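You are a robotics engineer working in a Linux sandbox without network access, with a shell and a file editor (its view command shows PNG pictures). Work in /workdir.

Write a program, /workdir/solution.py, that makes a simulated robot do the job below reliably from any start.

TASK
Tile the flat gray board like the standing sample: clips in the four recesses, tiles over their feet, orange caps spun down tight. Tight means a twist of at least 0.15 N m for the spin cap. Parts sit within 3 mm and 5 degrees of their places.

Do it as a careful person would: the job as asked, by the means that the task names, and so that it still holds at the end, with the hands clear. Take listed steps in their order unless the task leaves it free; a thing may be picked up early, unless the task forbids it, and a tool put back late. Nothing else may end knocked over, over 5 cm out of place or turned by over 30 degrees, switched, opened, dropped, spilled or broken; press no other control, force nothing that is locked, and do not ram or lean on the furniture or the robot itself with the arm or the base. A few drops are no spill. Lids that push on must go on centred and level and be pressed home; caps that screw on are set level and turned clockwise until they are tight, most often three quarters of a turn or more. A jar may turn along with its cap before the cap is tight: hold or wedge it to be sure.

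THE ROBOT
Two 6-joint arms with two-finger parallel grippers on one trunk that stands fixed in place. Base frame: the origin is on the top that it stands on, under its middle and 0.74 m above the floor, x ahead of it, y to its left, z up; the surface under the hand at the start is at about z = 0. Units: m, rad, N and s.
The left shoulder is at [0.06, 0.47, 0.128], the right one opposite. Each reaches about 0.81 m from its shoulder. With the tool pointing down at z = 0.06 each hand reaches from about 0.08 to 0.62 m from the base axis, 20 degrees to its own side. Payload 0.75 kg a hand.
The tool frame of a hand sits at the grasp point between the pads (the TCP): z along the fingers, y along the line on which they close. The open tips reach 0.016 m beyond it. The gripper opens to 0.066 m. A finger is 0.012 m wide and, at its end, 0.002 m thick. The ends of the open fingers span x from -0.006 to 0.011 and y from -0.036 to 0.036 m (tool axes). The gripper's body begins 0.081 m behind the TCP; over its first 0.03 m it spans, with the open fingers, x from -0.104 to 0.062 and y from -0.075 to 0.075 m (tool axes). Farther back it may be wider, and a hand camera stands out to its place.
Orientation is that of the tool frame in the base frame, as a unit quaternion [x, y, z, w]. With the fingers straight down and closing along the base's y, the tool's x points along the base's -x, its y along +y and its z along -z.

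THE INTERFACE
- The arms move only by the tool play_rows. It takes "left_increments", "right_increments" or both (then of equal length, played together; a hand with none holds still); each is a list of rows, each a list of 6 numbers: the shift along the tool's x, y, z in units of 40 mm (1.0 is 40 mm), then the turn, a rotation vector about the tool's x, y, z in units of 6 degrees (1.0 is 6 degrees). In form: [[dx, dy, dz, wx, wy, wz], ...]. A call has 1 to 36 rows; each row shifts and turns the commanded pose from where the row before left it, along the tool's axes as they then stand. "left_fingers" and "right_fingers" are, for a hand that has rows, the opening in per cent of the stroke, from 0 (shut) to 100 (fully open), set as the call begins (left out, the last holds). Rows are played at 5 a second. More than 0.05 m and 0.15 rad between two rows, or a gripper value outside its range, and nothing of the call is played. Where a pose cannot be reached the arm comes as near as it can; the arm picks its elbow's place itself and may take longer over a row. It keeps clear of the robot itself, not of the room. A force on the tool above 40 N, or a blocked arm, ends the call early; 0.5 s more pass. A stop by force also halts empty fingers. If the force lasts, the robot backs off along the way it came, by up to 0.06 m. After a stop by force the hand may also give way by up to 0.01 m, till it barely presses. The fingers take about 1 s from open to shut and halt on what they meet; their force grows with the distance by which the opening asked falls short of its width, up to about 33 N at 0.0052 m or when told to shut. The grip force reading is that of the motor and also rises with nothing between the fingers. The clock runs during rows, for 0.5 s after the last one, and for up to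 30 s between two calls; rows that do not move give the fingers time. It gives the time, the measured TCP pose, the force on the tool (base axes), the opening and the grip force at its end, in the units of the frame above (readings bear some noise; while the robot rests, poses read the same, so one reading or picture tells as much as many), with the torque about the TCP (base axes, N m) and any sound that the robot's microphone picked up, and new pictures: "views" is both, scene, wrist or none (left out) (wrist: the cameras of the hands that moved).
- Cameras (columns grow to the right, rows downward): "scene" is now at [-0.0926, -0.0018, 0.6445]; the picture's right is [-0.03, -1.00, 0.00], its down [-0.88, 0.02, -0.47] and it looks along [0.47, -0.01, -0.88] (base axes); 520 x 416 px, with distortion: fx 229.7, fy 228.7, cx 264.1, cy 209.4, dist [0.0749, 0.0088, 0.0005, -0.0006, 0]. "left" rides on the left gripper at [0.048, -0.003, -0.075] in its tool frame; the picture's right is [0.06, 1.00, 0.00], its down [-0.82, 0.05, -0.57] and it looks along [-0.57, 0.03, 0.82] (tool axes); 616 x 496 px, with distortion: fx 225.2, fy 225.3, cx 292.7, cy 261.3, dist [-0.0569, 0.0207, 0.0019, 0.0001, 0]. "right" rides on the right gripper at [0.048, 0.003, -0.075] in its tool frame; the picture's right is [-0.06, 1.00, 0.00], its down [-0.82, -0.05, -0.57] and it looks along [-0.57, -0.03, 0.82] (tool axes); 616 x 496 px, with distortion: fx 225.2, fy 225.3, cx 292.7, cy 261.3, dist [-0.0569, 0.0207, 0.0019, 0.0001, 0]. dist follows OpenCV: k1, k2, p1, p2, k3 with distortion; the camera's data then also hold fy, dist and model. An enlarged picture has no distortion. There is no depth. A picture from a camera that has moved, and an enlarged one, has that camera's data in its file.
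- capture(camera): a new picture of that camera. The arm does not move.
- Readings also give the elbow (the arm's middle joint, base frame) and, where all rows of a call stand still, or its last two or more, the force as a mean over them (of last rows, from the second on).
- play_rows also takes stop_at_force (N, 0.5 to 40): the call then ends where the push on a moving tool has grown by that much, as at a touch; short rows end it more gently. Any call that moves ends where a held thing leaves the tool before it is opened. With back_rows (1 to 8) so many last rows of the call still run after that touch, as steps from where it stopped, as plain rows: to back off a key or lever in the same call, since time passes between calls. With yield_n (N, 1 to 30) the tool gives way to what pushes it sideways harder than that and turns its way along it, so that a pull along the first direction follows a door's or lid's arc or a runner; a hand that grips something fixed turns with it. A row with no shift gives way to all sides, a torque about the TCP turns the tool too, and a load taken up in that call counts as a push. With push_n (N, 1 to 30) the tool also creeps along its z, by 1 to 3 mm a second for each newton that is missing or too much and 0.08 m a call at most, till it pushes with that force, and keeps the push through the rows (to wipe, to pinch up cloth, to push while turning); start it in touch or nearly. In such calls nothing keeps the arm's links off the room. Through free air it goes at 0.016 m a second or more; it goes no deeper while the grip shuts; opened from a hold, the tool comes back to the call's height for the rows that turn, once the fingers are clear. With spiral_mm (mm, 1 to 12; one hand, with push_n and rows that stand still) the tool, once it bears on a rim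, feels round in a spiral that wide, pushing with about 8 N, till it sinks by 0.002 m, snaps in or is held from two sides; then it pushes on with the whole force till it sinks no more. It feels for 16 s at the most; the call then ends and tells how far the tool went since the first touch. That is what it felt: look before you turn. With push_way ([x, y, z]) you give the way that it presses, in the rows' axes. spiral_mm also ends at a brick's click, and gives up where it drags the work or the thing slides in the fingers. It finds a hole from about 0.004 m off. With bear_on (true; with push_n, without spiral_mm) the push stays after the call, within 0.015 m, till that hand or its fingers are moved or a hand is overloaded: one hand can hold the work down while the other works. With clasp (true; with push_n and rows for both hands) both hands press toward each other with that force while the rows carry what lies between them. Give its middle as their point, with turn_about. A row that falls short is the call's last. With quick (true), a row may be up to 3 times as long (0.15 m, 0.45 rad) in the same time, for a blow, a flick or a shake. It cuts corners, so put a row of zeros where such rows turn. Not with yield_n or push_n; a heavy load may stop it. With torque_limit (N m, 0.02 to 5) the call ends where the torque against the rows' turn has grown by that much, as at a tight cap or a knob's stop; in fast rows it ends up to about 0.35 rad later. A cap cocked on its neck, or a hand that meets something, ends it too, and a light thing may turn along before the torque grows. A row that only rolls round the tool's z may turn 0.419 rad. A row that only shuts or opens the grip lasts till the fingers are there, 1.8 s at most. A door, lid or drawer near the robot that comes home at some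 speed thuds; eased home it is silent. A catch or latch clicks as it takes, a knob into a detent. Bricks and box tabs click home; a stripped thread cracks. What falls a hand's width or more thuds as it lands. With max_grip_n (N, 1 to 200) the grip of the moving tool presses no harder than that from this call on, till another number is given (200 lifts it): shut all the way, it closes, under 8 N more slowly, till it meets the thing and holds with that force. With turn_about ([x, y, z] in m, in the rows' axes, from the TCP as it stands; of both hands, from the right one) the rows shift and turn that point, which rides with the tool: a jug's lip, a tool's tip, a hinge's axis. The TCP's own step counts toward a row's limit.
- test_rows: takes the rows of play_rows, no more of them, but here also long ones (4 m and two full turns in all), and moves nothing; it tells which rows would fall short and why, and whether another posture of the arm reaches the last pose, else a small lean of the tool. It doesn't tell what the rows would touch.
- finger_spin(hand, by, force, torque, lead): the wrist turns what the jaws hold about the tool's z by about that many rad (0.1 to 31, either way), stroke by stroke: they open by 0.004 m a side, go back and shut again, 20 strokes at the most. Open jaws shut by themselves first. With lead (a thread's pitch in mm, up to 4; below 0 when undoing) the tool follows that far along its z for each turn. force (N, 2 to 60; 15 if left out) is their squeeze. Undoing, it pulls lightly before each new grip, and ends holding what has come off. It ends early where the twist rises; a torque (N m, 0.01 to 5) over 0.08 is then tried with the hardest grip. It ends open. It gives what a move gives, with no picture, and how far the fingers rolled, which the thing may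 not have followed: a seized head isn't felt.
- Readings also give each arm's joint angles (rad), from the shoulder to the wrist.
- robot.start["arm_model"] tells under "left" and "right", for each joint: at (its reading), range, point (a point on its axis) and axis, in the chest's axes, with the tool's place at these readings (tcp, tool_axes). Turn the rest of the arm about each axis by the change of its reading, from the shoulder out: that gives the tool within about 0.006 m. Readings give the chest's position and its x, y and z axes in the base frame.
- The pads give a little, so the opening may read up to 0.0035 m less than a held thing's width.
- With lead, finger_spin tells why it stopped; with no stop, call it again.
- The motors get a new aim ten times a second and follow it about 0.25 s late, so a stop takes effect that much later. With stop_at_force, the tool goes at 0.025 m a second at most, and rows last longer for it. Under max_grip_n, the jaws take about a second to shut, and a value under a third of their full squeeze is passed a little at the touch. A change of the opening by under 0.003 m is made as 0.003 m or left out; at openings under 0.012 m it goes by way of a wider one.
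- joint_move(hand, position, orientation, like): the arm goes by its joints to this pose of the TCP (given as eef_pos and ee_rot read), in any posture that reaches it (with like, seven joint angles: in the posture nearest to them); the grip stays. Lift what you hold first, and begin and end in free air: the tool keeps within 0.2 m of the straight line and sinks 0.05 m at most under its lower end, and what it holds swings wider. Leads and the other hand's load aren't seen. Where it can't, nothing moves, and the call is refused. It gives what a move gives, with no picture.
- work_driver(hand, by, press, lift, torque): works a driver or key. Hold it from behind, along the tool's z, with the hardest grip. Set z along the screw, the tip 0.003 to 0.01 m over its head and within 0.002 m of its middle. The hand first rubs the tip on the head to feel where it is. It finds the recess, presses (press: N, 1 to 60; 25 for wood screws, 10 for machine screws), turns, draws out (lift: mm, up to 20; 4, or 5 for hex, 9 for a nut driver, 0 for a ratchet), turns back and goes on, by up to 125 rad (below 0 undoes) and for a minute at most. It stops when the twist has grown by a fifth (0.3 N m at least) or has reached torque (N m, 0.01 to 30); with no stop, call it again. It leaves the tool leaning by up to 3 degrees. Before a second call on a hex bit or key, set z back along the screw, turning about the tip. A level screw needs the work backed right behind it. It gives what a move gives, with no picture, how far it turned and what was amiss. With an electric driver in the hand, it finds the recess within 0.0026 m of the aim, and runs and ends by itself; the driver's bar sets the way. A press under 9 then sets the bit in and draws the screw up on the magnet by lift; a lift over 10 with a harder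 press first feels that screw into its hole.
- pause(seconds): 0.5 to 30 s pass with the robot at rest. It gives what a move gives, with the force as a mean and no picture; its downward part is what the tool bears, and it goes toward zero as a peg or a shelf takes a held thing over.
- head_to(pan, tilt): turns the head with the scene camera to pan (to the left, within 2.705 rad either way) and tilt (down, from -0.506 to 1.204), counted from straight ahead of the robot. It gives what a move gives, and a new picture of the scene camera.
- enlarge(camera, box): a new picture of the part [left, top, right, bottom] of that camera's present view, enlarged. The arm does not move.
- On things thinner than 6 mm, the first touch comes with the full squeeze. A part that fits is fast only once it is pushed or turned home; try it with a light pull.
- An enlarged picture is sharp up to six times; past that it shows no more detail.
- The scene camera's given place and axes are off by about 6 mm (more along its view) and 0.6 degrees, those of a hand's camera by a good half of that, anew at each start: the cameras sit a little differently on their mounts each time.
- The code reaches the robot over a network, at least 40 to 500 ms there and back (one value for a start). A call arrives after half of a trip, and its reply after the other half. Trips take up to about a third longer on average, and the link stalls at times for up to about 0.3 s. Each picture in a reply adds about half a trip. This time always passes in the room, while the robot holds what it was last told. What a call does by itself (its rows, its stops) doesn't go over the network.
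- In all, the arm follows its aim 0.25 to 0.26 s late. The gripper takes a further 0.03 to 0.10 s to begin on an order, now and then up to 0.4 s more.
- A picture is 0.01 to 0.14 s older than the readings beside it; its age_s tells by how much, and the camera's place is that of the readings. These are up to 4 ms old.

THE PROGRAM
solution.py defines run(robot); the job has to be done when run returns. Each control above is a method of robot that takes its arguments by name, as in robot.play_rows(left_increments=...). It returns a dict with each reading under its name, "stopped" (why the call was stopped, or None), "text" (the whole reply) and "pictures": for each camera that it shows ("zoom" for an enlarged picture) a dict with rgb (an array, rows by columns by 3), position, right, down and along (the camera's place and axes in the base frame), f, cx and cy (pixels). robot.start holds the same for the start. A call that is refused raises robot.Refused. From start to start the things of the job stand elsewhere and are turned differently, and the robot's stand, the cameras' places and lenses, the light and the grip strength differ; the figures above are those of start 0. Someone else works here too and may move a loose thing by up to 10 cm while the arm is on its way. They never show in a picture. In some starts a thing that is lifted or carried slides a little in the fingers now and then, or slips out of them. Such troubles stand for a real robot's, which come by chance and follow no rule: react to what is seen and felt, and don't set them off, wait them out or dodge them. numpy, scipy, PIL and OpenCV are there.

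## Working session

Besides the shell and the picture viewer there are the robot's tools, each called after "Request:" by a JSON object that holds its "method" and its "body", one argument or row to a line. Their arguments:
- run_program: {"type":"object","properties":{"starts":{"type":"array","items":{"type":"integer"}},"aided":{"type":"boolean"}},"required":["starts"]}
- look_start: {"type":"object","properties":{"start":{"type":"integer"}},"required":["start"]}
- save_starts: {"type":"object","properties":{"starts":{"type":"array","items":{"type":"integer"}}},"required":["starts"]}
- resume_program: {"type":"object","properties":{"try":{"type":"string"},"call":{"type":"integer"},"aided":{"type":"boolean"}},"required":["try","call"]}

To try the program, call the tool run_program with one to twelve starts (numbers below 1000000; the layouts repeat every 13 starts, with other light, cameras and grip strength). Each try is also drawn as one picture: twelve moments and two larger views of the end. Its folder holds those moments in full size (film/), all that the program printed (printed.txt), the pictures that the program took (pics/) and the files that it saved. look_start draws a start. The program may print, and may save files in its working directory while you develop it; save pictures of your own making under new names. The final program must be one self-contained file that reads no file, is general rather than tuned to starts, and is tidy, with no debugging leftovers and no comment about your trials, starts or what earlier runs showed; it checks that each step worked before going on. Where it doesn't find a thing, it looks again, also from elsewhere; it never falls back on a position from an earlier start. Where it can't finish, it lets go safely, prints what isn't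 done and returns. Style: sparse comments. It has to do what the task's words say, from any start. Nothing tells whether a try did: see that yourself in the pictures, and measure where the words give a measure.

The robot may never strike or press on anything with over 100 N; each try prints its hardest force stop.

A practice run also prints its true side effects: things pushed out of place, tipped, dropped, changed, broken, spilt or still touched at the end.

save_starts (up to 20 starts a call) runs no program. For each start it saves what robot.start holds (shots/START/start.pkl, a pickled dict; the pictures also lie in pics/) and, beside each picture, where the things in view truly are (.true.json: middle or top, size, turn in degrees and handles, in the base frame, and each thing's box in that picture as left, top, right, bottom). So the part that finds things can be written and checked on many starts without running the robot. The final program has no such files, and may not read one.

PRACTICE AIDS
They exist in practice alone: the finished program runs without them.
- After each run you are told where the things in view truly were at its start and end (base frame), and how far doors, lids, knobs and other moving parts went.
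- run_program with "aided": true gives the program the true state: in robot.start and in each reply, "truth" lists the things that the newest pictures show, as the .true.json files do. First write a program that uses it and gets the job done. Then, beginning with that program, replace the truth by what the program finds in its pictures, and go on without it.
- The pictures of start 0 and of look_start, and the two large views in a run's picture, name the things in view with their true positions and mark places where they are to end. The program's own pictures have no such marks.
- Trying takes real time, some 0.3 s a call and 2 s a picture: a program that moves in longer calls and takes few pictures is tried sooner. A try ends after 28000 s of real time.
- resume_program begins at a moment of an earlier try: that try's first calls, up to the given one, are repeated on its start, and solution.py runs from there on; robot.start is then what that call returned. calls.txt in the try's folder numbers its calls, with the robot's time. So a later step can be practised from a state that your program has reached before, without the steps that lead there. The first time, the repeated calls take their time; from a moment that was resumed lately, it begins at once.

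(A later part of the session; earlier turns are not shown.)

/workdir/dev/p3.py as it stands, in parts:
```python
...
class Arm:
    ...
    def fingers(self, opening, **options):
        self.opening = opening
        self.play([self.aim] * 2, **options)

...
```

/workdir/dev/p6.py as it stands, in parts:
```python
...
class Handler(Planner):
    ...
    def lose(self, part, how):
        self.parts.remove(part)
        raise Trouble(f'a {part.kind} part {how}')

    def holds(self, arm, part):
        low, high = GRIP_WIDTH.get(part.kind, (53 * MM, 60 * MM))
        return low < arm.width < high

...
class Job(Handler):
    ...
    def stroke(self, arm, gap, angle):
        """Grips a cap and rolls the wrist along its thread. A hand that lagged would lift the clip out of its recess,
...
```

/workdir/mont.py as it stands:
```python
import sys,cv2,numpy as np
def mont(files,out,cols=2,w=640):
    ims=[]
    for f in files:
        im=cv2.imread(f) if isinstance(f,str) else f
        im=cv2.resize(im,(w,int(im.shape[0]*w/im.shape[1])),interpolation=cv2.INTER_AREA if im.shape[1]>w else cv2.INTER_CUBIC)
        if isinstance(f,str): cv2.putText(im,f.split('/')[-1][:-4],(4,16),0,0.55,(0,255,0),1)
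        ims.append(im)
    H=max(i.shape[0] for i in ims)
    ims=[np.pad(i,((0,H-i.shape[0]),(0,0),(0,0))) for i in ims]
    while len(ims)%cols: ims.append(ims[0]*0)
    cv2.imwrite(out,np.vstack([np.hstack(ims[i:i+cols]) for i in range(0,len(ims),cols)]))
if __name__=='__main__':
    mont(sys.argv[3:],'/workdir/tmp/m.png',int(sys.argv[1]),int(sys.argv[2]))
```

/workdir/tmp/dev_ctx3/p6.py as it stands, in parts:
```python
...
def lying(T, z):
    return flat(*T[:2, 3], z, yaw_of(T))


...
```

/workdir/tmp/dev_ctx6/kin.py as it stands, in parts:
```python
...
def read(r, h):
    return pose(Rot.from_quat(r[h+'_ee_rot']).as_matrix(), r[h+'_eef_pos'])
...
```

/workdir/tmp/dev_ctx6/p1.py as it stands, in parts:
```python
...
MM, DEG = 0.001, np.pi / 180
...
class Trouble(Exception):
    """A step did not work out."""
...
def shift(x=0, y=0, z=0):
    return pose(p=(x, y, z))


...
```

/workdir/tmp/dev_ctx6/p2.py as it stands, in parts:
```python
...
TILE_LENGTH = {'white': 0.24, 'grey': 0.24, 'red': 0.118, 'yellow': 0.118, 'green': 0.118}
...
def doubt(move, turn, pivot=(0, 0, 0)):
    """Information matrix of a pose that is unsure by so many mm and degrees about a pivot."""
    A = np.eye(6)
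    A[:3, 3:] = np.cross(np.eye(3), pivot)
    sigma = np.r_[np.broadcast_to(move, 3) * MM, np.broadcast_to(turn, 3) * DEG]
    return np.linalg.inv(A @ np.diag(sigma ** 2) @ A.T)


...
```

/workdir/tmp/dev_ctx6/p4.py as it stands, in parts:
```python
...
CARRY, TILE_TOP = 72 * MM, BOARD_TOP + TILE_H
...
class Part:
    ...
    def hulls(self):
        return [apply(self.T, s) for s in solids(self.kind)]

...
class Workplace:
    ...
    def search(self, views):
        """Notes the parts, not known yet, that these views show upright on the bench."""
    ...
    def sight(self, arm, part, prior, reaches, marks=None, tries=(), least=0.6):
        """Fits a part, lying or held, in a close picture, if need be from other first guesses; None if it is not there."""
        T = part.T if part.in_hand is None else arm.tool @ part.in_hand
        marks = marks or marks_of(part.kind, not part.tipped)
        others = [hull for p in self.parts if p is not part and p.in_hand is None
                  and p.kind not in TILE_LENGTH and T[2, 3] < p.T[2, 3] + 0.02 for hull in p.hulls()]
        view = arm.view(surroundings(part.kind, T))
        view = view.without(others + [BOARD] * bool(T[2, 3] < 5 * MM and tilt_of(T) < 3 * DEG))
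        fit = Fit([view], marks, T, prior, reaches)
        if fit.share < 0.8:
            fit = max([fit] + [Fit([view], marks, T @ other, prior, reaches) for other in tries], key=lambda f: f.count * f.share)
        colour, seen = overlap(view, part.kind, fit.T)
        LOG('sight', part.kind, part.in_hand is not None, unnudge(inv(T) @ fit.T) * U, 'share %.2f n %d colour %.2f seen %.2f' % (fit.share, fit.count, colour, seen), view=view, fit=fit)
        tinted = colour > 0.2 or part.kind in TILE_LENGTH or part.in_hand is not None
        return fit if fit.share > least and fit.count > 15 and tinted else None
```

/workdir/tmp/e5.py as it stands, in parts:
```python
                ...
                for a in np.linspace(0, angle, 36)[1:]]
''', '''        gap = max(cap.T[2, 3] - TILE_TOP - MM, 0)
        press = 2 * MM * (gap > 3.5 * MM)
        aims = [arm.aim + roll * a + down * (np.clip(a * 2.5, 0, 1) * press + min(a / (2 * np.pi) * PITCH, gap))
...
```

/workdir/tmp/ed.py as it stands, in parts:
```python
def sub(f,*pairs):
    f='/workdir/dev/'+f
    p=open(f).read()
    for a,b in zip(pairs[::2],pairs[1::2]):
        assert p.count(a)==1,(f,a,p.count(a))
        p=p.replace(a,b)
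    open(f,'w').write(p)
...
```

```bash
cd /workdir && sed -n 270,560p dev/p6.py; cat dev/dbg.py dev/x7.py dev/x15.py
```

```text
        """How far a long tile lies outward of its place, as the head sees it with the hands out of the way."""
        self.park_both()
        view = self.scene_zoom(surroundings(tile.kind, tile.T))
        view = view.without([hull for p in self.parts if p.kind not in TILE_LENGTH for hull in p.hulls()])
        guesses = [shift(np.sign(tile.T[0, 3]) * out * MM) @ tile.T for out in (0, 5, 10)]
        fit = max((Fit([view], end_marks(tile.kind, 70), T, resting(3, 2), (5, 3.5, 2.5, 1.5, 1.5), 5) for T in guesses),
                  key=lambda f: min(f.share, 0.9))
        LOG('creep', fit.T[:2, 3] * 1000, 'yaw %.1f share %.2f n %d' % (wrap(yaw_of(fit.T), np.pi) / DEG, fit.share, fit.count), view=view if fit.share < 0.8 else None, fit=fit)
        if fit.share < 0.5:
            raise Trouble(f'a {tile.kind} tile is not where it was put')
        tile.T = lying(fit.T, BOARD_TOP)
        return abs(tile.T[0, 3]) - ROW_PITCH

    def close_joint(self, tile):
        for _ in range(3):
            if self.creep(tile) < 0.8 * MM:
                return
            self.push_in(tile)
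        if self.creep(tile) > 2 * MM:
            raise Trouble(f'a {tile.kind} tile does not go up to the stems')

    def push_in(self, part):
        """Slides a long tile up to the stems with one finger; the hand leans so that the other clears the tiles."""
        side = np.sign(part.T[0, 3])
        start, end = (shift(side * (x + TILE_W / 2), part.T[1, 3], BOARD_TOP + 3.5 * MM)
                      for x in (abs(part.T[0, 3]) + 4 * MM, ROW_PITCH - 0.8 * MM))
        hands = [(arm, Grip(pose(ry(side * 11 * DEG)) @ hand_at(-side * OPEN / 2, y, 0, yaw * DEG, lean * DEG), OPEN,
                            abs(lean) / 6 + abs(y) / 0.01 + apart(arm.tool, part.T) / 0.1, False))
                 for arm in self.arms for yaw in (90, -90) for lean in LEANS for y in (0, 0.02, -0.02)]
        ways = self.options(part, [start], hands)
        if not ways:
            raise Trouble('no hand can push a long tile into place')
        _, arm, grip, _ = ways[0]
        hand, arm.opening = grip.T, OPEN
        tip = apply(inv(hand), (0, (hand @ TIP)[1, 3], 0))
        self.travel(arm, hover(part.kind, start, hand))
        arm.glide(up(start @ hand, 0.016))
        arm.settle(up(start @ hand, 0.012), 1.5 * MM, 5 * MM, tip)
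        arm.settle(start @ hand, 2 * MM, 1.5 * MM, tip)
        ST(arm, start @ hand, 'beside', tip)
        arm.glide(shift(side * MM) @ end @ hand, 3 * MM)
        ST(arm, end @ hand, 'pushed', tip)
        for _ in range(5):
            move, turn = arm.miss(end @ hand, tip)
            if side * move[0] < 0.7 * MM:
                break
            arm.trim(move * [0.8, 0.5, abs(move[2]) > 1.5 * MM], turn, tip)
            ST(arm, end @ hand, 'pushed', tip)
        arm.glide(shift(side * 6 * MM, 0, 2 * MM) @ arm.tool)
        arm.glide(up(arm.tool, 0.05))
        part.T = flat(side * ROW_PITCH, part.T[1, 3], BOARD_TOP, round(yaw_of(part.T) / np.pi) * np.pi)

    def mount_cap(self, clip):
        arm, part, grip, place = self.fetch('cap', shift(*clip.T[:2, 3], THREAD_START))
        entry = STEM_TOP - THREAD_START
        self.carry(arm, drawn_back(place @ grip.T, PEEK) @ inv(grip.T), entry + 12 * MM)
        view = arm.view(apply(clip.T, box(-0.015, 0.015, -0.015, 0.015, CLIP_H, CLIP_H)))
        view = view.without([apply(arm.tool @ part.in_hand, s) for s in solids('cap')], 6)
        fit = Fit([view], stem_marks, clip.T, doubt((2, 2, 0.1), (0.05, 0.05, 2)), (2.5, 1.5, 1, 0.6, 0.6))
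        LOG('stem', unnudge(inv(clip.T) @ fit.T) * U, fit.share, fit.count, view=view, fit=fit)
        TRUTH(self, arm, 'clip', fit.T)
        if fit.count > 22:
            clip.T = lying(fit.T, FLOOR)
        place = shift(*(clip.T - place)[:2, 3]) @ place
        arm.glide(up(place @ inv(part.in_hand), entry + 9 * MM), 8 * MM)
        for dy, dx in SEARCH:
            self.align(arm, shift(dx, dy, entry + 5 * MM) @ place, (1.0 * MM, 0.5 * MM), 3.5 * MM)
            if self.sink(arm, shift(dx, dy, entry - 7 * MM) @ place) < 3 * MM:
                break
            self.check_hold(arm)
        else:
            raise Trouble('a cap does not go over its stem')
        self.align(arm, up(place, 8 * MM), 1.0 * MM, 5 * MM)
        self.sink(arm, up(place, 5 * MM))  # a cap that meets the thread while held jolts the clip and the tiles
        self.release(arm, grip.opening)
        part.T = place
        return part

    def spin(self, cap, angles, stop_above=-1.0):
        """Turns a cap stroke by stroke till it is tight or has come down to a height; tells whether it is tight."""
        arm = min(self.arms, key=lambda a: apart(a.shoulder, cap.T))
        clip, tight = self.nearest('clip', cap.T), False
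        arm.opening = CAP_OPENING
        self.travel(arm, arm.upright(lying(clip.T, CARRY), -angles[0] / 2))
        for angle in angles:
            arm.play([np.r_[arm.aim[:5], a] for a in np.linspace(arm.aim[5], -angle / 2, 5)[1:]], 0.41)
            self.measure_cap(arm, cap)
            if cap.T[2, 3] < TILE_TOP + stop_above:
                break
            arm.settle(arm.upright(lying(clip.T, cap.T[2, 3] + 13 * MM), -angle / 2), 0.7 * MM, 3 * MM, ROLL_AXIS)
            ST(arm, arm.upright(lying(clip.T, cap.T[2, 3] + 13 * MM), -angle / 2), 'ready', ROLL_AXIS)
            tight = self.stroke(arm, max(cap.T[2, 3] - TILE_TOP - MM, 0), angle)
            if tight:
                break
        arm.glide(up(arm.tool, CARRY - apply(arm.tool, ROLL_AXIS)[2]), within=8 * MM)
        self.measure_cap(arm, cap)
        ALL(self, arm)
        return tight

    def stroke(self, arm, gap, angle):
        """Grips a cap and rolls the wrist along its thread. A hand that lagged would lift the clip out of its recess,
        so it bears down; at the tiles only lightly, since the cap would drag them."""
        press = np.clip((2.4 if gap > 2.4 * MM else 0.5) - arm.force[2], 0, 4) * 1.2 * MM
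        arm.fingers(0)
        down = (arm.joints_for(up(arm.tool, -MM)) - arm.q) / MM
        aims = [arm.aim + ROLL * a + down * (min(abs(a) * 4, 1) * press + min(a / (2 * np.pi) * PITCH, gap))
                for a in np.linspace(0, angle, 36)[1:]]
        stopped = arm.play(aims, torque_limit=TIGHT) if angle > 0 else arm.play(aims)
        ST(arm, None, 'turned', ROLL_AXIS); LOG('        ', arm.q[5], arm.reply[arm.hand + '_torque'])
        tight = stopped and self.bears_twist(arm)
        arm.opening = CAP_OPENING
        arm.play([arm.aim - down * press * (not stopped)] * 2)
        arm.anchor()
        return tight

    def measure_cap(self, arm, cap):
        fit = self.sight(arm, cap, doubt((1.5, 1.5, 2), (1.5, 1.5, 0.1)), (3, 2, 1, 1))
        cap.T = lying(fit.T, fit.T[2, 3]) if fit else cap.T
        TRUTH(self, arm, 'cap', cap.T)

    @staticmethod
    def bears_twist(arm):
        """Leans on the held cap a little at a time, till it bears well over the twist that counts as tight."""
        felt = [0.0, arm.twist]
        while min(felt[-2:]) < FIRM and len(felt) < 30 and arm.q[5] < HIGHEST[5]:
            arm.play([arm.aim + ROLL * np.clip((FIRM + 0.04 - arm.twist) / 5, 0.015, 0.06) * (arm.twist < FIRM + 0.03)] * 2)
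            felt.append(arm.twist)
        LOG('        twist', felt)
        return max(map(min, itertools.pairwise(felt))) > FIRM - 0.03

    def nearest(self, kind, T):
        return min((p for p in self.parts if p.kind == kind), key=lambda p: apart(p.T, T))

    def long_tiles(self):
        return {np.sign(p.done.x): p for p in self.parts if p.done and p.done.layer == 2}

    def cap_on(self, x, y):
        return next((p for p in self.parts if p.kind == 'cap' and apart(p.T, shift(x, y)) < 12 * MM
                     and tilt_of(p.T) < 12 * DEG and p.T[2, 3] < STEM_TOP - 8 * MM), None)

    def cap_clip(self, _, x, y):
        """Mounts a cap and spins it nearly down, shuts the joint if that has opened it, then tightens the cap."""
        cap = self.cap_on(x, y) or self.mount_cap(self.nearest('clip', shift(x, y)))
        tight = self.spin(cap, [STROKE] * 9, stop_above=2.5 * MM)
        if not tight and not any(p.done and p.kind == 'cap' and p.done.x == x for p in self.parts):
            self.close_joint(self.long_tiles()[np.sign(x)])
        if not (tight or self.spin(cap, [STROKE] * 4)):
            raise Trouble('a cap did not spin down tight')
        if cap.T[2, 3] > TILE_TOP + 2.7 * MM:
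            self.spin(cap, [-STROKE] * 2)
            raise Trouble('a cap went tight too early')
        return cap

    def mend_joints(self):
        """Where a long tile has crept out under its caps, eases them off and pushes it back; they are then due again."""
        for side, tile in self.long_tiles().items():
            if self.creep(tile) > (1.8 + 0.25 * self.mended) * MM and self.mended < 5:
                LOG('EASE OFF'); print('ease off')
                self.mended += 1
                for cap in [p for p in self.parts if p.kind == 'cap' and p.done and p.done.x * side > 0]:
                    cap.done = None
                    self.spin(cap, [-2.2])
                self.close_joint(tile)

    def in_place(self, view, part):
        """Whether a view shows a fitted part where it belongs; None if too much of it is covered."""
        step = part.done
        before = [p for p in self.parts if p is not part and (p.kind not in TILE_LENGTH or not p.done)
                  and not (part.kind == 'cap' and p.kind == 'clip')]
        view = view.without([hull for p in before for hull in p.hulls()])
        if overlap(view, part.kind, part.T)[1] < 0.45:
            return None
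        tiles = [hull for p in self.parts if p.kind in TILE_LENGTH for hull in p.hulls()]
        marks = {'clip': standing_marks(tiles), 'cap': cap_marks}.get(part.kind) or tile_marks(part.kind, crowded=True)
        fit = Fit([view], marks, part.T, doubt((2, 2, 0.3), (0.2, 0.2, 2)), (3, 2, 1.5, 1.5), 5)
        LOG('inspect', part.kind, fit.T[:2, 3] * 1000, 'yaw %.1f share %.2f n %d' % (wrap(yaw_of(fit.T), np.pi) / DEG, fit.share, fit.count), view=view if fit.share < 0.8 else None, fit=fit)
        return fit.share > 0.6 and apart(fit.T, shift(step.x, step.y)) < 2.8 * MM

    def inspect(self):
        """Looks over what is built, closely where in doubt. What has shifted is done again, with all that lies over it."""
        self.find_missing()
        self.park_both()
        view = self.scene_zoom(box(-0.11, 0.11, -0.135, 0.135, BOARD_TOP, STEM_TOP))
        clamped = any(self.cap_on(*r) for r in RECESSES)
        self.faults = []
        for part in sorted((p for p in self.parts if p.done), key=lambda p: -p.done.layer):
            if part.done is None or self.in_place(view, part) in (True, None):
                continue
            if any(self.in_place(arm.view(surroundings(part.kind, part.T)), part) for arm in self.look_over(part.T)):
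                continue
            LOG('DISPLACED', part.kind); print('displaced', part.kind)
            if clamped:
                self.faults.append(part.done)
                continue
            self.parts.remove(part)
            for other in self.parts:
                if other.done and other.done.layer > part.done.layer:
                    other.done = None
            self.find_missing()

    def let_go(self):
        """Frees the hands and lifts them clear."""
        for arm in self.arms:
            if arm.held and self.holds(arm, arm.held):
                with contextlib.suppress(Trouble):
                    self.put_aside(arm)
            if arm.held:
                self.parts.remove(arm.held)
                arm.held = None
            with contextlib.suppress(Trouble):
                if arm.tool[2, 3] < 0.13 or arm.width < arm.opening - 5 * MM or not arm.opening:
                    arm.fingers(max(arm.opening, min(arm.width + 12 * MM, OPEN)))
                    arm.glide(up(arm.tool, max(0.13 - arm.tool[2, 3], 0)))

    def prepare(self):
        """Finds the board, reads the sample and gets to know the arms, unless that is done."""
        if not self.steps:
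            self.locate_board()
            self.steps = [Step(0, 'seat_clip', 'clip', *r) for r in sorted(RECESSES, key=lambda r: -r[1])]
            self.steps += [Step(1, 'lay_half', self.read_sample(0, y), 0, y) for y in (HALF_Y, -HALF_Y)]
            self.steps += [Step(2, 'lay_long', self.read_sample(x, 0), x, 0) for x in (ROW_PITCH, -ROW_PITCH)]
            self.steps += [Step(3, 'cap_clip', 'cap', *r) for r in sorted(RECESSES, key=lambda r: -r[0] * r[1])]
            self.wanted = {step.kind for step in self.steps}
            self.search(self.head_views())
        for arm in self.arms:
            if len(arm.sightings) < 4:
                self.calibrate(arm)

    def left_to_do(self):
        return [step for step in self.steps if not any(p.done == step for p in self.parts)]

    def advance(self, step):
        """Does a step, or first takes off the board what does not belong there; tells whether to look all over again."""
        mounted = [self.cap_on(*r) for r in RECESSES]
        strays = [p for p in self.parts if not p.done and p.on_board and p not in mounted]
        if strays:
            self.clear_away(strays)
            return True
        getattr(self, step.action)(step.kind, step.x, step.y).done = step
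        if step.kind == 'cap':
            self.mend_joints()
        return all(other.layer != step.layer for other in self.left_to_do())

    def work(self):
        """Goes through the steps; gives the trouble that made it stop short, if any."""
        failures, unsure = collections.Counter(), True
        for _ in range(70):
            checkpoint(self)
            try:
                self.prepare()
                if unsure:
                    self.inspect()
                if not self.left_to_do():
                    return None
                LOG('STEP', *self.left_to_do()[0])
                unsure = self.advance(self.left_to_do()[0])
            except Trouble as trouble:
                LOG('TROUBLE', trouble); print('c%d' % self.robot.calls, *[s.action for s in self.left_to_do()[:1]], trouble)
                checkpoint(self)
                self.let_go()
                step, unsure = next(iter(self.left_to_do()), None), True
                failures[step] += 1
                if failures[step] > 6:
                    return trouble
        return 'too many steps had to be done over'

    def finish(self, trouble):
        """Takes the hands away and tells what is not done."""
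        for arm in self.arms:
            with contextlib.suppress(Trouble):
                self.park(arm)
        if trouble:
            print(f'Stopped, since {trouble}.')
        if not self.steps:
            print('Not done: the whole job.')
        for label, steps in (('Not done', self.left_to_do()), ('Seems out of place', self.faults)):
            for step in steps:
                print(f'{label}: the {step.kind} part at ({step.x / MM:.0f}, {step.y / MM:.0f}) mm from the middle of the board.')


# ---- development aids
import pickle, time
U = np.array([1e3, 1e3, 1e3, 57.3, 57.3, 57.3])
np.set_printoptions(precision=2, suppress=True, linewidth=200)
def truth_parts(things):
    out = []
    for t in things:
        kind = next((k for k in STOCK if k in t['name']), None)
        if kind: out.append((kind, np.array(t['centre']), (t['yaw'] - 90) * DEG, t))
    return out
def board_truth(robot):
    g = [t for t in robot.start['truth'] if 'grey' in t['name']][0]['centre']
    return np.array([g[0] - .005, g[1] - .31, 0])
def st(arm, T=None, tag=''):
    tip = (arm.tool @ TIP)[:3, 3] * 1000
    m = '' if T is None else np.r_[arm.miss(T)[0] * 1000, arm.miss(T)[1] / DEG]
    print(tag, arm.hand, 't', arm.reply['t'], 'tip', tip, m, 'F', arm.force, 'w %.1f' % (arm.width * 1000), arm.reply[arm.hand + '_grip_force'], arm.reply['stopped'])

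SHOTS = [0]
import builtins
def flog(*a):
    with open('log.txt', 'a') as f: builtins.print(*a, file=f)
def draw_fit(view, marks, T, good=None, scale=1):
    im = cv2.resize(view.rgb.clip(0, 255).astype(np.uint8)[..., ::-1].copy(), None, fx=scale, fy=scale, interpolation=cv2.INTER_CUBIC)
    h = cv2.resize(view.hidden, None, fx=scale, fy=scale, interpolation=cv2.INTER_NEAREST)
    cv2.drawContours(im, cv2.findContours(h, cv2.RETR_LIST, cv2.CHAIN_APPROX_NONE)[0], -1, (255, 0, 255), 1)
    if marks is not None:
        for k, u in enumerate(view.project(apply(T, marks[:, :3]))):
            cv2.circle(im, tuple((((u + .5) * scale - .5) * 8).astype(int).tolist()), 12, (0, 255, 0) if good is None or good[k] else (0, 0, 255), -1, cv2.LINE_AA, 3)
    return im
KEPT = [0]
def KEEP(views, kind, region):
    KEPT[0] += 1
    pickle.dump(([dict(rgb=v.rgb.clip(0, 255).astype(np.uint8), f=v.f, centre=v.centre, T=v.T, hidden=v.hidden) for v in views], kind, region), open('close%02d.pkl' % KEPT[0], 'wb'))
def LOG(*a, view=None, fit=None, shape=None):
    tag = ''
    if shape is not None:
        SHOTS[0] += 1; tag = '#%d' % SHOTS[0]
        cv2.imwrite('v%03d.jpg' % SHOTS[0], draw_fit(view, np.vstack([silhouette(view, shape[1], s, 3 * MM) for s in coloured(shape[0])]), shape[1]))
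    elif view is not None:
        SHOTS[0] += 1; tag = '#%d' % SHOTS[0]
        cv2.imwrite('v%03d.jpg' % SHOTS[0], draw_fit(view, getattr(fit, 'marks', None), getattr(fit, 'T', None), getattr(fit, 'good', None)))
    flog(tag, *a)
def save_state(w, name):
    d = {k: v for k, v in w.__dict__.items() if k not in ('arms', 'parts', 'robot', 'views', 'bench')}
    d['A'] = [{k: v for k, v in a.__dict__.items() if k not in ('held', 'robot', 'lens')} | {'heldi': w.parts.index(a.held) if a.held else None} for a in w.arms]
    d['P'] = [p.__dict__ | {'done': p.done and tuple(p.done)} for p in w.parts]; d['start'] = w.robot.start; d['steps'] = [tuple(s) for s in w.steps]; d['faults'] = []
    pickle.dump(d, open(name, 'wb'))
def load_state(cls, robot, name):
    d = pickle.load(open(name, 'rb')); w = object.__new__(cls)
    robot.start = d.pop('start')
    w.arms, w.parts = [], []
    conv = lambda s: Step(*s) if len(s) == 5 else Step(['seat_clip', 'lay_half', 'lay_long', 'cap_clip'].index(s[0]), *s)
    d['steps'] = [conv(s) for s in d['steps']]; d['wanted'] = {s.kind for s in d['steps']}; d['faults'] = []; d.setdefault('mended', 0)
    for p in d.pop('P'): x = object.__new__(Part); x.__dict__.update(p); x.done = x.done and conv(x.done); w.parts.append(x)
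    for a in d.pop('A'):
        x = object.__new__(Arm); x.__dict__.update(a); x.robot = robot; w.arms.append(x)
        x.lens = View(robot.start['pictures'][x.hand]); x.held = None if x.heldi is None else w.parts[x.heldi]
    w.__dict__.update(d); w.robot = robot; x, y = w.base[:2, 3]; w.bench = Plan(x - 0.12, x + 0.78, y - 0.76, y + 0.76, 2.5 * MM)
    return w
def truth_of(w, arm, kind, T, B):
    r = w.robot.capture(camera=arm.hand)
    c = [t for t in truth_parts(r['truth']) if t[0] == kind]
    if c:
        t = min(c, key=lambda t: np.linalg.norm((t[1] - B - T[:3, 3])[:2]))
        print('   TRUTH', kind, (t[1] - B) * 1000, 'yaw', round(wrap(t[2], np.pi) / DEG), 'tilt', t[3]['tilt'], t[3]['foot_top_z'], {k: v for k, v in t[3].items() if k not in ('name', 'centre', 'size', 'yaw', 'tilt', 'foot_top_z', 'box')}, ' est', T[:3, 3] * 1000, round(wrap(yaw_of(T), np.pi) / DEG, 1))

def ST(arm, T=None, tag='', point=TIP[:3, 3]):
    m = '' if T is None else np.r_[arm.miss(T, point)[0] * 1000, arm.miss(T, point)[1] / DEG]
    flog('   ', tag, arm.hand[0], 'c%d' % arm.robot.calls, 't', arm.reply['t'], apply(arm.tool, point) * 1000, m, 'F', arm.force, 'w %.1f' % (arm.width * 1000), arm.reply['stopped'] or '')
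def TRUTH(w, arm, kind, T):
    things = w.robot.last_truth
    if things:
        c = [t for t in truth_parts(things) if t[0] == kind]
        if c:
            B = w.robot.B
            t = min(c, key=lambda t: np.linalg.norm((t[1] - B - T[:3, 3])[:2]))
            flog('    TRUTH', kind, (t[1] - B) * 1000, 'yaw', round(wrap(t[2], np.pi) / DEG), 'tilt', t[3]['tilt'], t[3]['foot_top_z'], {k: v for k, v in t[3].items() if k not in ('name', 'centre', 'size', 'yaw', 'tilt', 'foot_top_z', 'box')}, ' est', T[:3, 3] * 1000, round(wrap(yaw_of(T), np.pi) / DEG, 1))
class Counting:
    def __init__(s, robot):
        s.inner, s.start, s.Refused, s.calls = robot, robot.start, robot.Refused, 0
        s.last_truth = robot.start.get('truth')
        try: s.B = board_truth(robot)
        except Exception: s.B = None
    def __getattr__(s, name):
        def call(**k):
            r = getattr(s.inner, name)(**k); s.calls += 1
            if r.get('pictures'): s.last_truth = r.get('truth')
            if r.get('stopped') or 'out of reach' in r['text'] or 'sound' in r['text']: flog('    !! c%d' % s.calls, name, r.get('stopped'), [l[:150] for l in r['text'].split('\n') if 'reach' in l or 'sound' in l])
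            return r
        return call
def checkpoint(w):
    w.B, w.calls = w.robot.B, w.robot.calls
    save_state(w, 'state%d.pkl' % w.robot.calls); flog('CHECKPOINT', w.robot.calls, max(a.reply['t'] for a in w.arms), 'cpu %.0f' % time.process_time())
def resume(robot, name):
    robot = Counting(robot); w = load_state(Job, robot, name); robot.B, robot.calls = w.B, w.calls
    return w
MOVES = []
_play = Arm.play
def _logged(self, aims, *a, **k):
    before = (self.aim.copy(), self.q.copy(), self.sag.copy())
    ok = _play(self, aims, *a, **k)
    r = self.reply; h = self.hand
    with open('moves.pkl', 'ab') as f:
        pickle.dump(dict(hand=h, call=self.robot.calls, before=before, aims=np.array(aims), aim=self.aim, q=self.q, F=r[h + '_ft_force'], M=r[h + '_torque'], mean=r.get(h + '_mean force'), held=self.held and self.held.kind, opening=self.opening, t=r['t'], ok=ok), f)
    return ok
Arm.play = _logged
def ALL(w, arm):
    if not w.robot.last_truth: return
    r = w.robot.capture(camera='scene')
    out = []
    for k, c, y, t in truth_parts(r['truth']):
        c = (c - w.robot.B) * 1000
        if abs(c[0]) < 100 and abs(c[1]) < 100 and k != 'cap': out.append('%s(%d,%d)%d' % (k[0], round(c[0]), round(c[1]), round(wrap(y, np.pi) / DEG)))
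    LOG('    ALL', *out)
def report(w):
    things = w.robot.capture(camera='scene').get('truth')
    if things:
        out = []
        for k, c, y, t in truth_parts(things):
            c = (c - w.robot.B) * 1000
            if abs(c[0]) < 115 and abs(c[1]) < 140: out.append('%s%s y%d t%d' % (k, c.round().astype(int).tolist(), round(wrap(y, np.pi) / DEG), t['tilt']))
        LOG('END', *out)


def run(robot):
    w = Job(Counting(robot))
    w.finish(w.work())
    report(w)


def run(robot):
    w = resume(robot, '/workdir/runs/036_start136/state367.pkl')
    w.finish(w.work())
    report(w)
```

```bash
cd /workdir && ls runs | tail -40 | tr '\n' ' '; echo; python3 - <<'E'
import glob,re
import numpy as np
rows=[]
for f in sorted(glob.glob('runs/03[4-9]_*/log.txt')+glob.glob('runs/04*/log.txt')):
    for l in open(f):
        m=re.search(r'(#\d+) sight (\w+) (\w+) \[(.*?)\] share ([\d.]+) n (\d+) colour ([\d.]+) seen ([\d.]+)',l)
        if m: rows.append((f,m[1],m[2],m[3],m[4],float(m[5]),int(m[6]),float(m[7]),float(m[8])))
for kind in ('cap','clip'):
    R=[r for r in rows if r[2]==kind and r[3]=='False']
    a=np.array([r[5:] for r in R])
    print(kind,len(R),np.percentile(a[:,0],[1,2,5,10,50]),np.percentile(a[:,2],[1,2,5,10,50]))
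    for r in R:
        if r[5]<0.75 or r[7]<0.3: print('  ',r)
E
```

```text
031_start108 031_start110 031_start111 031_start113 031_start114 031_start115 031_start116 032_start107 033_start105 033_start109 033_start112 033_start117 033_start119 033_start120 033_start123 033_start124 033_start126 033_start129 034_start120 035_start120 036_start130 036_start131 036_start132 036_start133 036_start134 036_start135 036_start136 036_start137 036_start138 036_start139 036_start140 036_start141 037_start139 038_start139 039_start139 040_start139 041_start139 042_start139 043_start139 044_start136 
cap 679 [0.29   0.5504 0.909  0.97   1.    ] [0.2378 0.27   0.35   0.48   0.78  ]
   ('runs/034_start120/log.txt', '#44', 'cap', 'False', '-0.15  0.55 -2.17 -0.19  0.07 -0.  ', 1.0, 60, 0.27, 1.0)
   ('runs/034_start120/log.txt', '#45', 'cap', 'False', '-0.14  0.81 -2.45  0.08  0.1   0.  ', 1.0, 60, 0.28, 1.0)
   ('runs/034_start120/log.txt', '#46', 'cap', 'False', ' 0.1   0.43 -2.14 -0.11  0.03 -0.  ', 0.98, 60, 0.26, 1.0)
   ('runs/035_start120/log.txt', '#39', 'cap', 'False', ' 0.52 -0.15 -2.3  -0.23  0.16 -0.  ', 1.0, 60, 0.27, 1.0)
   ('runs/035_start120/log.txt', '#40', 'cap', 'False', ' 0.23 -0.04 -2.22 -0.12  0.03 -0.  ', 1.0, 60, 0.26, 1.0)
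   ('runs/036_start130/log.txt', '#142', 'cap', 'False', '-0.95  2.61 -0.18  5.51 -2.34 -0.01', 0.59, 22, 0.65, 0.43)
   ('runs/036_start131/log.txt', '#119', 'cap', 'False', '-1.38  1.59 -1.43  2.27  2.11  0.  ', 0.63, 24, 0.62, 0.43)
   ('runs/036_start132/log.txt', '#131', 'cap', 'False', ' 0.89  2.69 -0.75  2.23 -5.37 -0.01', 0.71, 20, 0.75, 0.39)
   ('runs/036_start139/log.txt', '#158', 'cap', 'False', ' 1.82  0.42  2.3  -2.64  0.96 -0.  ', 0.5, 15, 0.34, 0.4)
   ('runs/036_start139/log.txt', '#192', 'cap', 'False', ' 2.26 -2.72  2.31  0.63 -1.04 -0.  ', 1.0, 34, 0.23, 0.44)
   ('runs/036_start139/log.txt', '#206', 'cap', 'False', '-0.7  -0.1   2.82 -0.07 -0.41  0.  ', 1.0, 35, 0.28, 0.44)
   ('runs/036_start139/log.txt', '#217', 'cap', 'False', ' 1.   -0.02  2.67  0.04 -0.36  0.  ', 0.97, 33, 0.23, 0.45)
   ('runs/036_start139/log.txt', '#228', 'cap', 'False', ' 0.3  -0.09  2.66 -0.17 -0.4  -0.  ', 1.0, 34, 0.28, 0.45)
   ('runs/036_start139/log.txt', '#238', 'cap', 'False', '-0.93  0.8   2.96  0.82 -0.26 -0.  ', 1.0, 38, 0.29, 0.45)
   ('runs/043_start139/log.txt', '#3', 'cap', 'False', ' 0.94 -0.22 -2.49 -0.59  0.96 -0.  ', 0.98, 60, 0.28, 1.0)
   ('runs/044_start136/log.txt', '#38', 'cap', 'False', '-0.59  0.21 -2.31 -0.94 -0.62 -0.  ', 1.0, 60, 0.2, 1.0)
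   ('runs/044_start136/log.txt', '#39', 'cap', 'False', '-3.1   2.71  5.26 -1.09  5.63 -0.  ', 0.3, 18, 0.2, 1.0)
   ('runs/044_start136/log.txt', '#40', 'cap', 'False', '-2.9   2.94  5.07 -1.39  2.58 -0.  ', 0.29, 16, 0.21, 0.99)
   ('runs/044_start136/log.txt', '#41', 'cap', 'False', '-2.85  2.65  2.7  -1.54  4.28 -0.  ', 0.28, 17, 0.2, 1.0)
   ('runs/044_start136/log.txt', '#42', 'cap', 'False', '-2.03  2.31  0.48  4.06  2.63  0.01', 0.29, 18, 0.24, 1.0)
   ('runs/044_start136/log.txt', '#43', 'cap', 'False', '-2.16  2.46  2.64  1.8   3.86  0.  ', 0.28, 17, 0.25, 1.0)
   ('runs/044_start136/log.txt', '#44', 'cap', 'False', '-0.78  1.59 -1.21  0.96  1.25 -0.  ', 0.23, 14, 0.2, 1.0)
   ('runs/044_start136/log.txt', '#45', 'cap', 'False', ' 2.86  1.57  2.    6.44 -1.03 -0.01', 0.31, 19, 0.68, 1.0)
   ('runs/044_start136/log.txt', '#46', 'cap', 'False', '-1.79 -0.39 -6.35  0.9   2.89 -0.  ', 0.41, 25, 0.77, 1.0)
   ('runs/044_start136/log.txt', '#48', 'cap', 'False', '-1.53  0.59 -3.84  6.32  0.87 -0.  ', 0.26, 16, 0.24, 1.0)
   ('runs/044_start136/log.txt', '#49', 'cap', 'False', ' 3.2   1.29  3.11  4.8  -3.63  0.  ', 0.23, 14, 0.67, 1.0)
   ('runs/044_start136/log.txt', '#50', 'cap', 'False', '-2.17 -1.39  1.4  -2.25  3.98  0.  ', 0.26, 16, 0.69, 1.0)
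   ('runs/044_start136/log.txt', '#52', 'cap', 'False', '-1.56  1.62 -2.41  7.02  4.1   0.  ', 0.32, 20, 0.27, 1.0)
   ('runs/044_start136/log.txt', '#53', 'cap', 'False', '-2.3   1.66 -0.6   5.49  0.77 -0.  ', 0.29, 18, 0.34, 1.0)
   ('runs/044_start136/log.txt', '#78', 'cap', 'False', '-1.59  0.05 -2.39  0.38  1.17  0.  ', 1.0, 29, 0.29, 0.42)
clip 169 [0.7536 0.7736 0.8    0.864  1.    ] [0.7908 0.8308 0.874  0.908  0.98  ]
   ('runs/036_start132/log.txt', '#6', 'clip', 'False', ' 1.58 -0.1   0.41  0.93 -0.33  0.88', 0.74, 58, 0.9, 1.0)
   ('runs/036_start132/log.txt', '#17', 'clip', 'False', '0. 0. 0. 0. 0. 0.', 0.0, 0, 0.0, 1.0)
```

```bash
cd /workdir && grep -n -B14 -A6 '^#142 ' runs/036_start130/log.txt | cut -c1-220; echo; grep -n -B10 -A6 '^#119 ' runs/036_start131/log.txt | cut -c1-220;  python3 mont.py 3 1500 runs/036_start130/v142.jpg runs/036_start131/v119.jpg runs/036_start132/v131.jpg runs/044_start136/v038.jpg runs/044_start136/v078.jpg runs/036_start139/v158.jpg
```

```text
484-    turned l c828 t 1298.8 [-29.41  68.43  40.55]  F [-3.8  3.8  1.1] w 25.4 
485-          2.3908011589698757 [0.08, 0.02, 0.02]
486-#139 sight cap False [-0.09  0.18 -2.33  0.15  0.02  0.  ] share 0.98 n 42 colour 0.73 seen 0.41
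487-    TRUTH cap [-30.  69.  39.] yaw 54 tilt 0 [0.026, 0.052] {}  est [-30.03  68.75  27.61] 29.6
488-#140 sight cap False [ 0.17  0.03  0.71 -0.06 -0.02  0.  ] share 1.00 n 31 colour 0.75 seen 0.36
489-    TRUTH cap [-30.  69.  39.] yaw 54 tilt 0 [0.026, 0.052] {}  est [-29.9   68.84  28.33] 29.6
490-     ALL r(1,60)1 y(0,-61)0 w(61,0)0 w(-63,0)0 c(31,-70)-3 c(31,70)-1 c(-30,-71)-2 c(-30,69)0
491-#141 sight cap False [-0.1  -0.11  0.19  0.17 -0.   -0.  ] share 0.97 n 30 colour 0.76 seen 0.35
492-    TRUTH cap [-30.  69.  39.] yaw 54 tilt 0 [0.026, 0.052] {}  est [-29.93  68.69  28.52] 29.6
493-    ready l c839 t 1309.5 [-30.48  70.95  42.05] [ 0.5   0.56  0.54  0.15 -0.03  0.25] F [ 1.6 -1.3  0.1] w 40.3 
494-    !! c841 play_rows stopped in row 13 (left hand): the torque grew by the amount asked; the commanded pose is now the measured one []
495-    turned l c841 t 1314.0 [-30.32  70.54  41.18]  F [ 0.2  2.6 -0.9] w 25.3 stopped in row 13 (left hand): the torque grew by the amount asked; the commanded pose is now the measured one
496-          -0.8035513587975646 [-0.35, -0.03, -0.22]
497-         twist [0.0, -0.22, 0.27, 0.26, 0.27, 0.3, 0.34]
498:#142 sight cap False [-0.95  2.61 -0.18  5.51 -2.34 -0.01] share 0.59 n 22 colour 0.65 seen 0.43
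499-    TRUTH cap [-31.  70.  39.] yaw -34 tilt 0 [0.026, 0.052] {}  est [-29.93  68.69  28.52] 29.6
500-     ALL r(1,60)1 y(0,-61)0 w(61,0)0 w(-63,0)0 c(31,-70)-3 c(31,70)-1 c(-30,-71)-2 c(-31,70)-2
501- creep [-62.76  -0.13] yaw -0.0 share 1.00 n 92
502- creep [61.28 -0.26] yaw -0.0 share 1.00 n 118
503-CHECKPOINT 854 1326.8 cpu 62
504- inspect cap [30.93 70.12] yaw -59.9 share 0.92 n 57

415-#117 sight cap False [-0.18 -0.6   0.49  0.08  0.27  0.  ] share 1.00 n 28 colour 0.81 seen 0.35
416-    TRUTH cap [-30.  69.  40.] yaw 3 tilt 0 [0.027, 0.053] {}  est [-30.51  68.42  28.65] -0.1
417-     ALL r(0,62)0 y(-1,-61)1 w(62,0)-1 w(-62,1)0 c(30,-70)-3 c(-31,-70)-2 c(32,69)-1 c(-30,69)0
418-#118 sight cap False [ 0.25  0.3   0.35  0.04 -0.02  0.  ] share 1.00 n 27 colour 0.81 seen 0.34
419-    TRUTH cap [-30.  69.  40.] yaw 3 tilt 0 [0.027, 0.053] {}  est [-30.26  68.71  29.01] -0.1
420-    ready l c658 t 1078.5 [-30.25  70.83  43.7 ] [ 0.61  0.19  1.69 -0.22 -0.3   0.04] F [-0.2 -0.5  1.5] w 40.3 
421-    !! c660 play_rows stopped in row 13 (left hand): the torque grew by the amount asked; the commanded pose is now the measured one []
422-    turned l c660 t 1083.1 [-30.42  70.04  42.39]  F [-0.2  0.4 -1.5] w 25.3 stopped in row 13 (left hand): the torque grew by the amount asked; the commanded pose is now the measured one
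423-          -0.7683490771373381 [-0.12, -0.18, -0.18]
424-         twist [0.0, -0.18, 0.22, 0.26, 0.27, 0.29, 0.31]
425:#119 sight cap False [-1.38  1.59 -1.43  2.27  2.11  0.  ] share 0.63 n 24 colour 0.62 seen 0.43
426-    TRUTH cap [-31.  70.  39.] yaw -88 tilt 0 [0.026, 0.052] {}  est [-31.64  70.35  27.62] -0.1
427-     ALL r(0,61)0 y(-1,-61)1 w(62,0)-1 w(-62,1)0 c(30,-70)-3 c(-31,-70)-2 c(31,69)-1 c(-31,70)-3
428- creep [-61.92   0.82] yaw -0.4 share 1.00 n 92
429- creep [61.65  0.44] yaw -0.7 share 1.00 n 118
430-CHECKPOINT 673 1098.1 cpu 46
431-#120 inspect cap [-32.54  70.86] yaw -0.1 share 0.55 n 34
```

View /workdir/tmp/m.png

```text
read_image /workdir/tmp/m.png failed: ret.returncode=1, ret.stderr=b'convert: the picture is 4500x2434 pixels; each side may be at most 4096\n'
```

```bash
cd /workdir && python3 mont.py 3 520 runs/036_start130/v142.jpg runs/036_start131/v119.jpg runs/036_start132/v131.jpg runs/044_start136/v038.jpg runs/044_start136/v078.jpg runs/036_start139/v158.jpg
```

```text
(no output)
```

View /workdir/tmp/m.png

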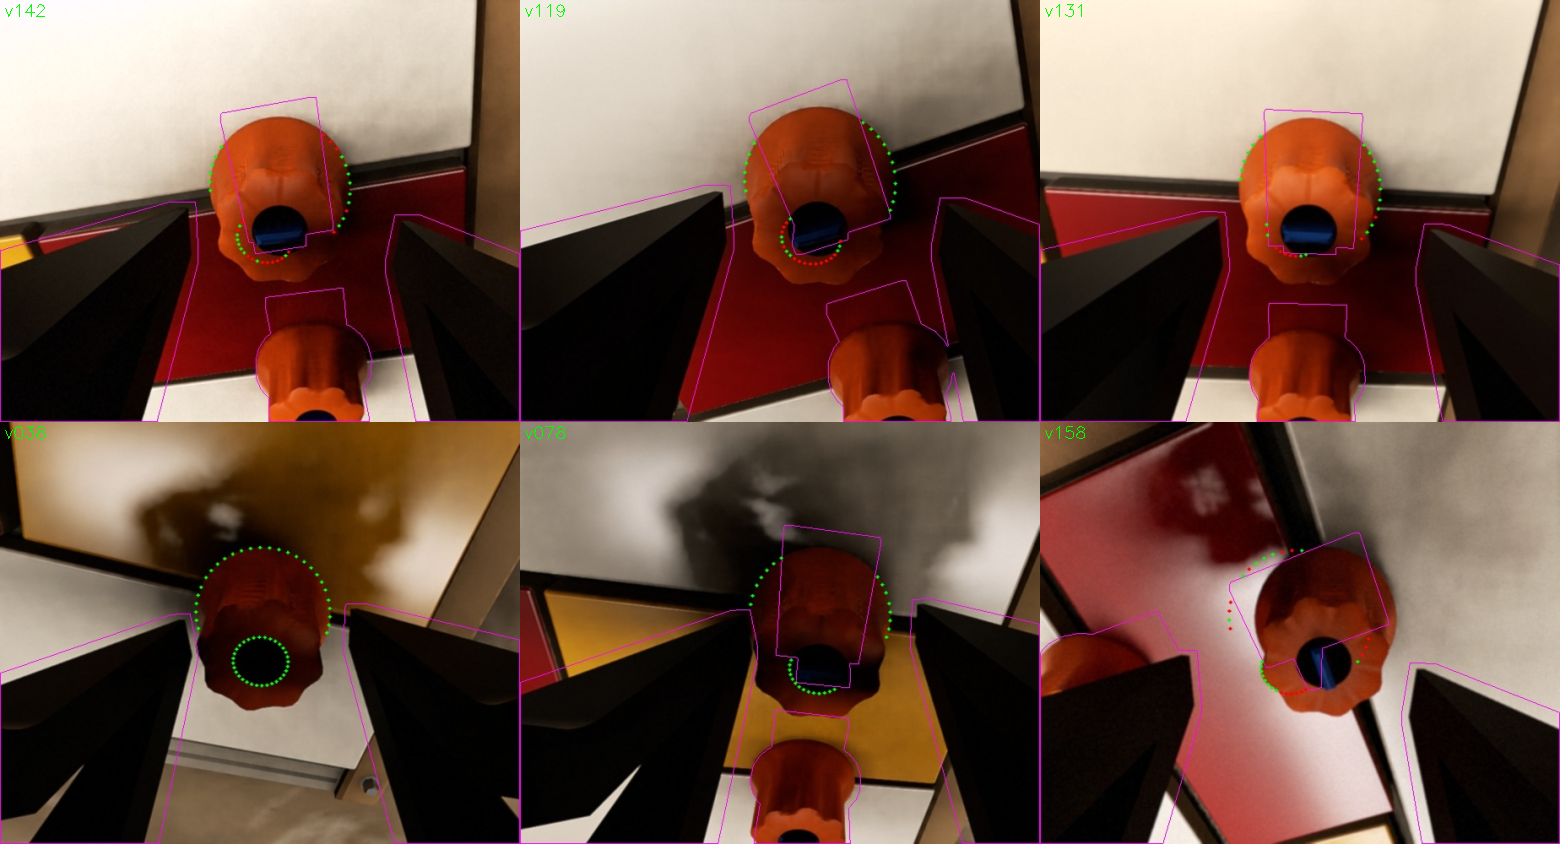

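```bash
cd /workdir && python3 - <<'E'
import glob,re
import numpy as np
rows=[]
for f in sorted(glob.glob('runs/03[3-6]_*/log.txt')):
    L=open(f).read().split('\n')
    for a,b in zip(L,L[1:]):
        m=re.search(r'(#\d+) sight cap False \[(.*?)\] share ([\d.]+) n (\d+) colour ([\d.]+) seen ([\d.]+)',a)
        t=re.search(r'TRUTH cap \[(.*?)\] yaw (-?\d+) tilt (\d+) \[(.*?), (.*?)\].*est \[(.*?)\]',b)
        if m and t and float(m[3])>0.8:
            c=np.array(t[1].split(),float); e=np.array(t[6].split(),float)
            rows.append((f,float(m[6]),c[2]-13,*(e-c+[0,0,13])))
a=np.array([r[1:] for r in rows])
for name,s in (('unmasked',a[:,0]>0.7),('masked',a[:,0]<=0.7)):
    print(name,s.sum(),a[s,2:].mean(0).round(2),a[s,2:].std(0).round(2), np.percentile(a[s,4],[1,5,95,99]).round(2))
for z in range(26,39):
    s=a[:,1].round()==z
    if s.any(): print(z,s.sum(),a[s,4].mean().round(2),a[s,4].std().round(2),a[s,0].mean().round(2))
E
```

```text
unmasked 354 [0.11 0.03 0.92] [0.45 0.38 0.37] [0.05 0.31 1.48 1.66]
masked 503 [0.05 0.01 1.05] [0.44 0.4  0.48] [-0.1   0.4   1.86  2.23]
26 178 1.33 0.5 0.38
27 177 0.88 0.4 0.39
28 9 1.32 0.48 0.42
29 122 0.88 0.38 0.44
30 5 1.22 0.54 0.55
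31 97 0.99 0.28 0.96
33 97 1.24 0.27 0.96
36 86 0.53 0.26 1.0
38 86 0.9 0.28 1.0
```

```bash
cd /workdir/tmp && cp -r ../dev dev_ctx7 && cat ed.py && python3 - <<'E'
from ed import *
sub('p4.py', """        others = [hull for p in self.parts if p is not part and p.in_hand is None
                  and p.kind not in TILE_LENGTH and T[2, 3] < p.T[2, 3] + 0.02 for hull in p.hulls()]
""", """        others = [hull for p in self.parts if p is not part and p.in_hand is None and p.kind not in TILE_LENGTH
                  and T[2, 3] < p.T[2, 3] + (0.01 if part.kind == 'cap' and p.kind == 'clip' else 0.02) for hull in p.hulls()]
""")
sub('p4.py', "tinted = colour > 0.2 or part.kind", "tinted = colour > 0.2 or fit.share > 0.9 or part.kind")
sub('p6.py', """        fit = self.sight(arm, cap, doubt((1.5, 1.5, 2), (1.5, 1.5, 0.1)), (3, 2, 1, 1))
        cap.T = lying(fit.T, fit.T[2, 3]) if fit else cap.T
""", """        heights = [shift(z=z * MM) for z in (-3, 3, -6, 6, -10)]
        fit = self.sight(arm, cap, doubt((1.5, 1.5, 2), (1.5, 1.5, 0.1)), (3, 2, 1, 1), tries=heights)
        cap.T = (fit or self.lose(cap, 'is not to be seen on its stem')).T
        cap.T = lying(cap.T, cap.T[2, 3])
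""")
sub('p6.py', "tight = self.stroke(arm, max(cap.T[2, 3] - TILE_TOP - MM, 0), angle)", "tight = self.stroke(arm, cap, angle)")
sub('p6.py', "def stroke(self, arm, gap, angle):", "def stroke(self, arm, cap, angle):")
sub('p6.py', """        press = np.clip((2.4""", """        gap = max(cap.T[2, 3] - TILE_TOP - MM, 0)
        press = np.clip((2.4""")
sub('p6.py', """        arm.fingers(0)
        down = """, """        arm.fingers(0)
        if not self.holds(arm, cap):
            raise Trouble('the fingers missed a cap')
        down = """)
E
cd .. && ./build.sh dev/dbg.py dev/x15.py && python3 tmp/names.py; grep -n "CHECKPOINT\|STEP" runs/044_start136/log.txt | head -30; ls runs/044_start136/*.pkl
```

```text
def sub(f,*pairs):
    f='/workdir/dev/'+f
    p=open(f).read()
    for a,b in zip(pairs[::2],pairs[1::2]):
        assert p.count(a)==1,(f,a,p.count(a))
        p=p.replace(a,b)
    open(f,'w').write(p)
def cut(f,a,b,new):
    f='/workdir/dev/'+f
    p=open(f).read()
    i=p.index(a);j=p.index(b,i) if b else len(p)
    open(f,'w').write(p[:i]+new+p[j:])
undefined set()
self attrs undefined set()
unused ['st', 'truth_of', 'run', 'seat_clip', 'lay_half', 'lay_long', 'cap_clip', 'MOVES']
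1:CHECKPOINT 367 477.7 cpu 1
8: STEP 2 lay_long white -0.062 0
14:CHECKPOINT 377 494.2 cpu 1
26: STEP 2 lay_long white -0.062 0
35:CHECKPOINT 411 544.5 cpu 10
43: STEP 2 lay_long white -0.062 0
64:CHECKPOINT 454 605.8 cpu 11
73: STEP 3 cap_clip cap 0.031 0.07
129:CHECKPOINT 542 751.3 cpu 15
130: STEP 3 cap_clip cap -0.031 -0.07
193:CHECKPOINT 654 932.8 cpu 18
194:CHECKPOINT 656 936.0 cpu 18
202: STEP 3 cap_clip cap -0.031 -0.07
218:CHECKPOINT 685 981.4 cpu 18
219:CHECKPOINT 687 984.2 cpu 18
227: STEP 3 cap_clip cap -0.031 -0.07
252:CHECKPOINT 733 1055.4 cpu 19
253:CHECKPOINT 735 1058.1 cpu 19
267: STEP 3 cap_clip cap -0.031 -0.07
302:CHECKPOINT 807 1195.7 cpu 21
303: STEP 3 cap_clip cap -0.031 -0.07
322:CHECKPOINT 840 1246.7 cpu 21
323: STEP 3 cap_clip cap 0.031 -0.07
378:CHECKPOINT 940 1392.8 cpu 24
379: STEP 3 cap_clip cap -0.031 0.07
434:CHECKPOINT 1038 1543.7 cpu 26
runs/044_start136/close01.pkl
runs/044_start136/moves.pkl
runs/044_start136/state1038.pkl
runs/044_start136/state367.pkl
runs/044_start136/state377.pkl
runs/044_start136/state411.pkl
runs/044_start136/state454.pkl
runs/044_start136/state542.pkl
runs/044_start136/state654.pkl
runs/044_start136/state656.pkl
runs/044_start136/state685.pkl
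runs/044_start136/state687.pkl
runs/044_start136/state733.pkl
runs/044_start136/state735.pkl
runs/044_start136/state807.pkl
runs/044_start136/state840.pkl
runs/044_start136/state940.pkl
```

```bash
cd /workdir && sed -i "s#/workdir/runs/036_start136/state367.pkl#/workdir/runs/044_start136/state542.pkl#" dev/x15.py && ./build.sh dev/dbg.py dev/x15.py && python3 tmp/names.py; head -3 runs/044_start136/calls.txt; sed -n 540,545p runs/044_start136/calls.txt | cut -c1-200
```

```text
undefined set()
self attrs undefined set()
unused ['st', 'truth_of', 'run', 'seat_clip', 'lay_half', 'lay_long', 'cap_clip', 'MOVES']
1 1.9 s play_rows
2 3.5 s play_rows
3 4.6 s head_to
540 751.3 s play_rows
541 751.4 s enlarge
542 751.6 s enlarge
543 758.9 s play_rows
544 759.0 s enlarge
545 760.5 s play_rows
```

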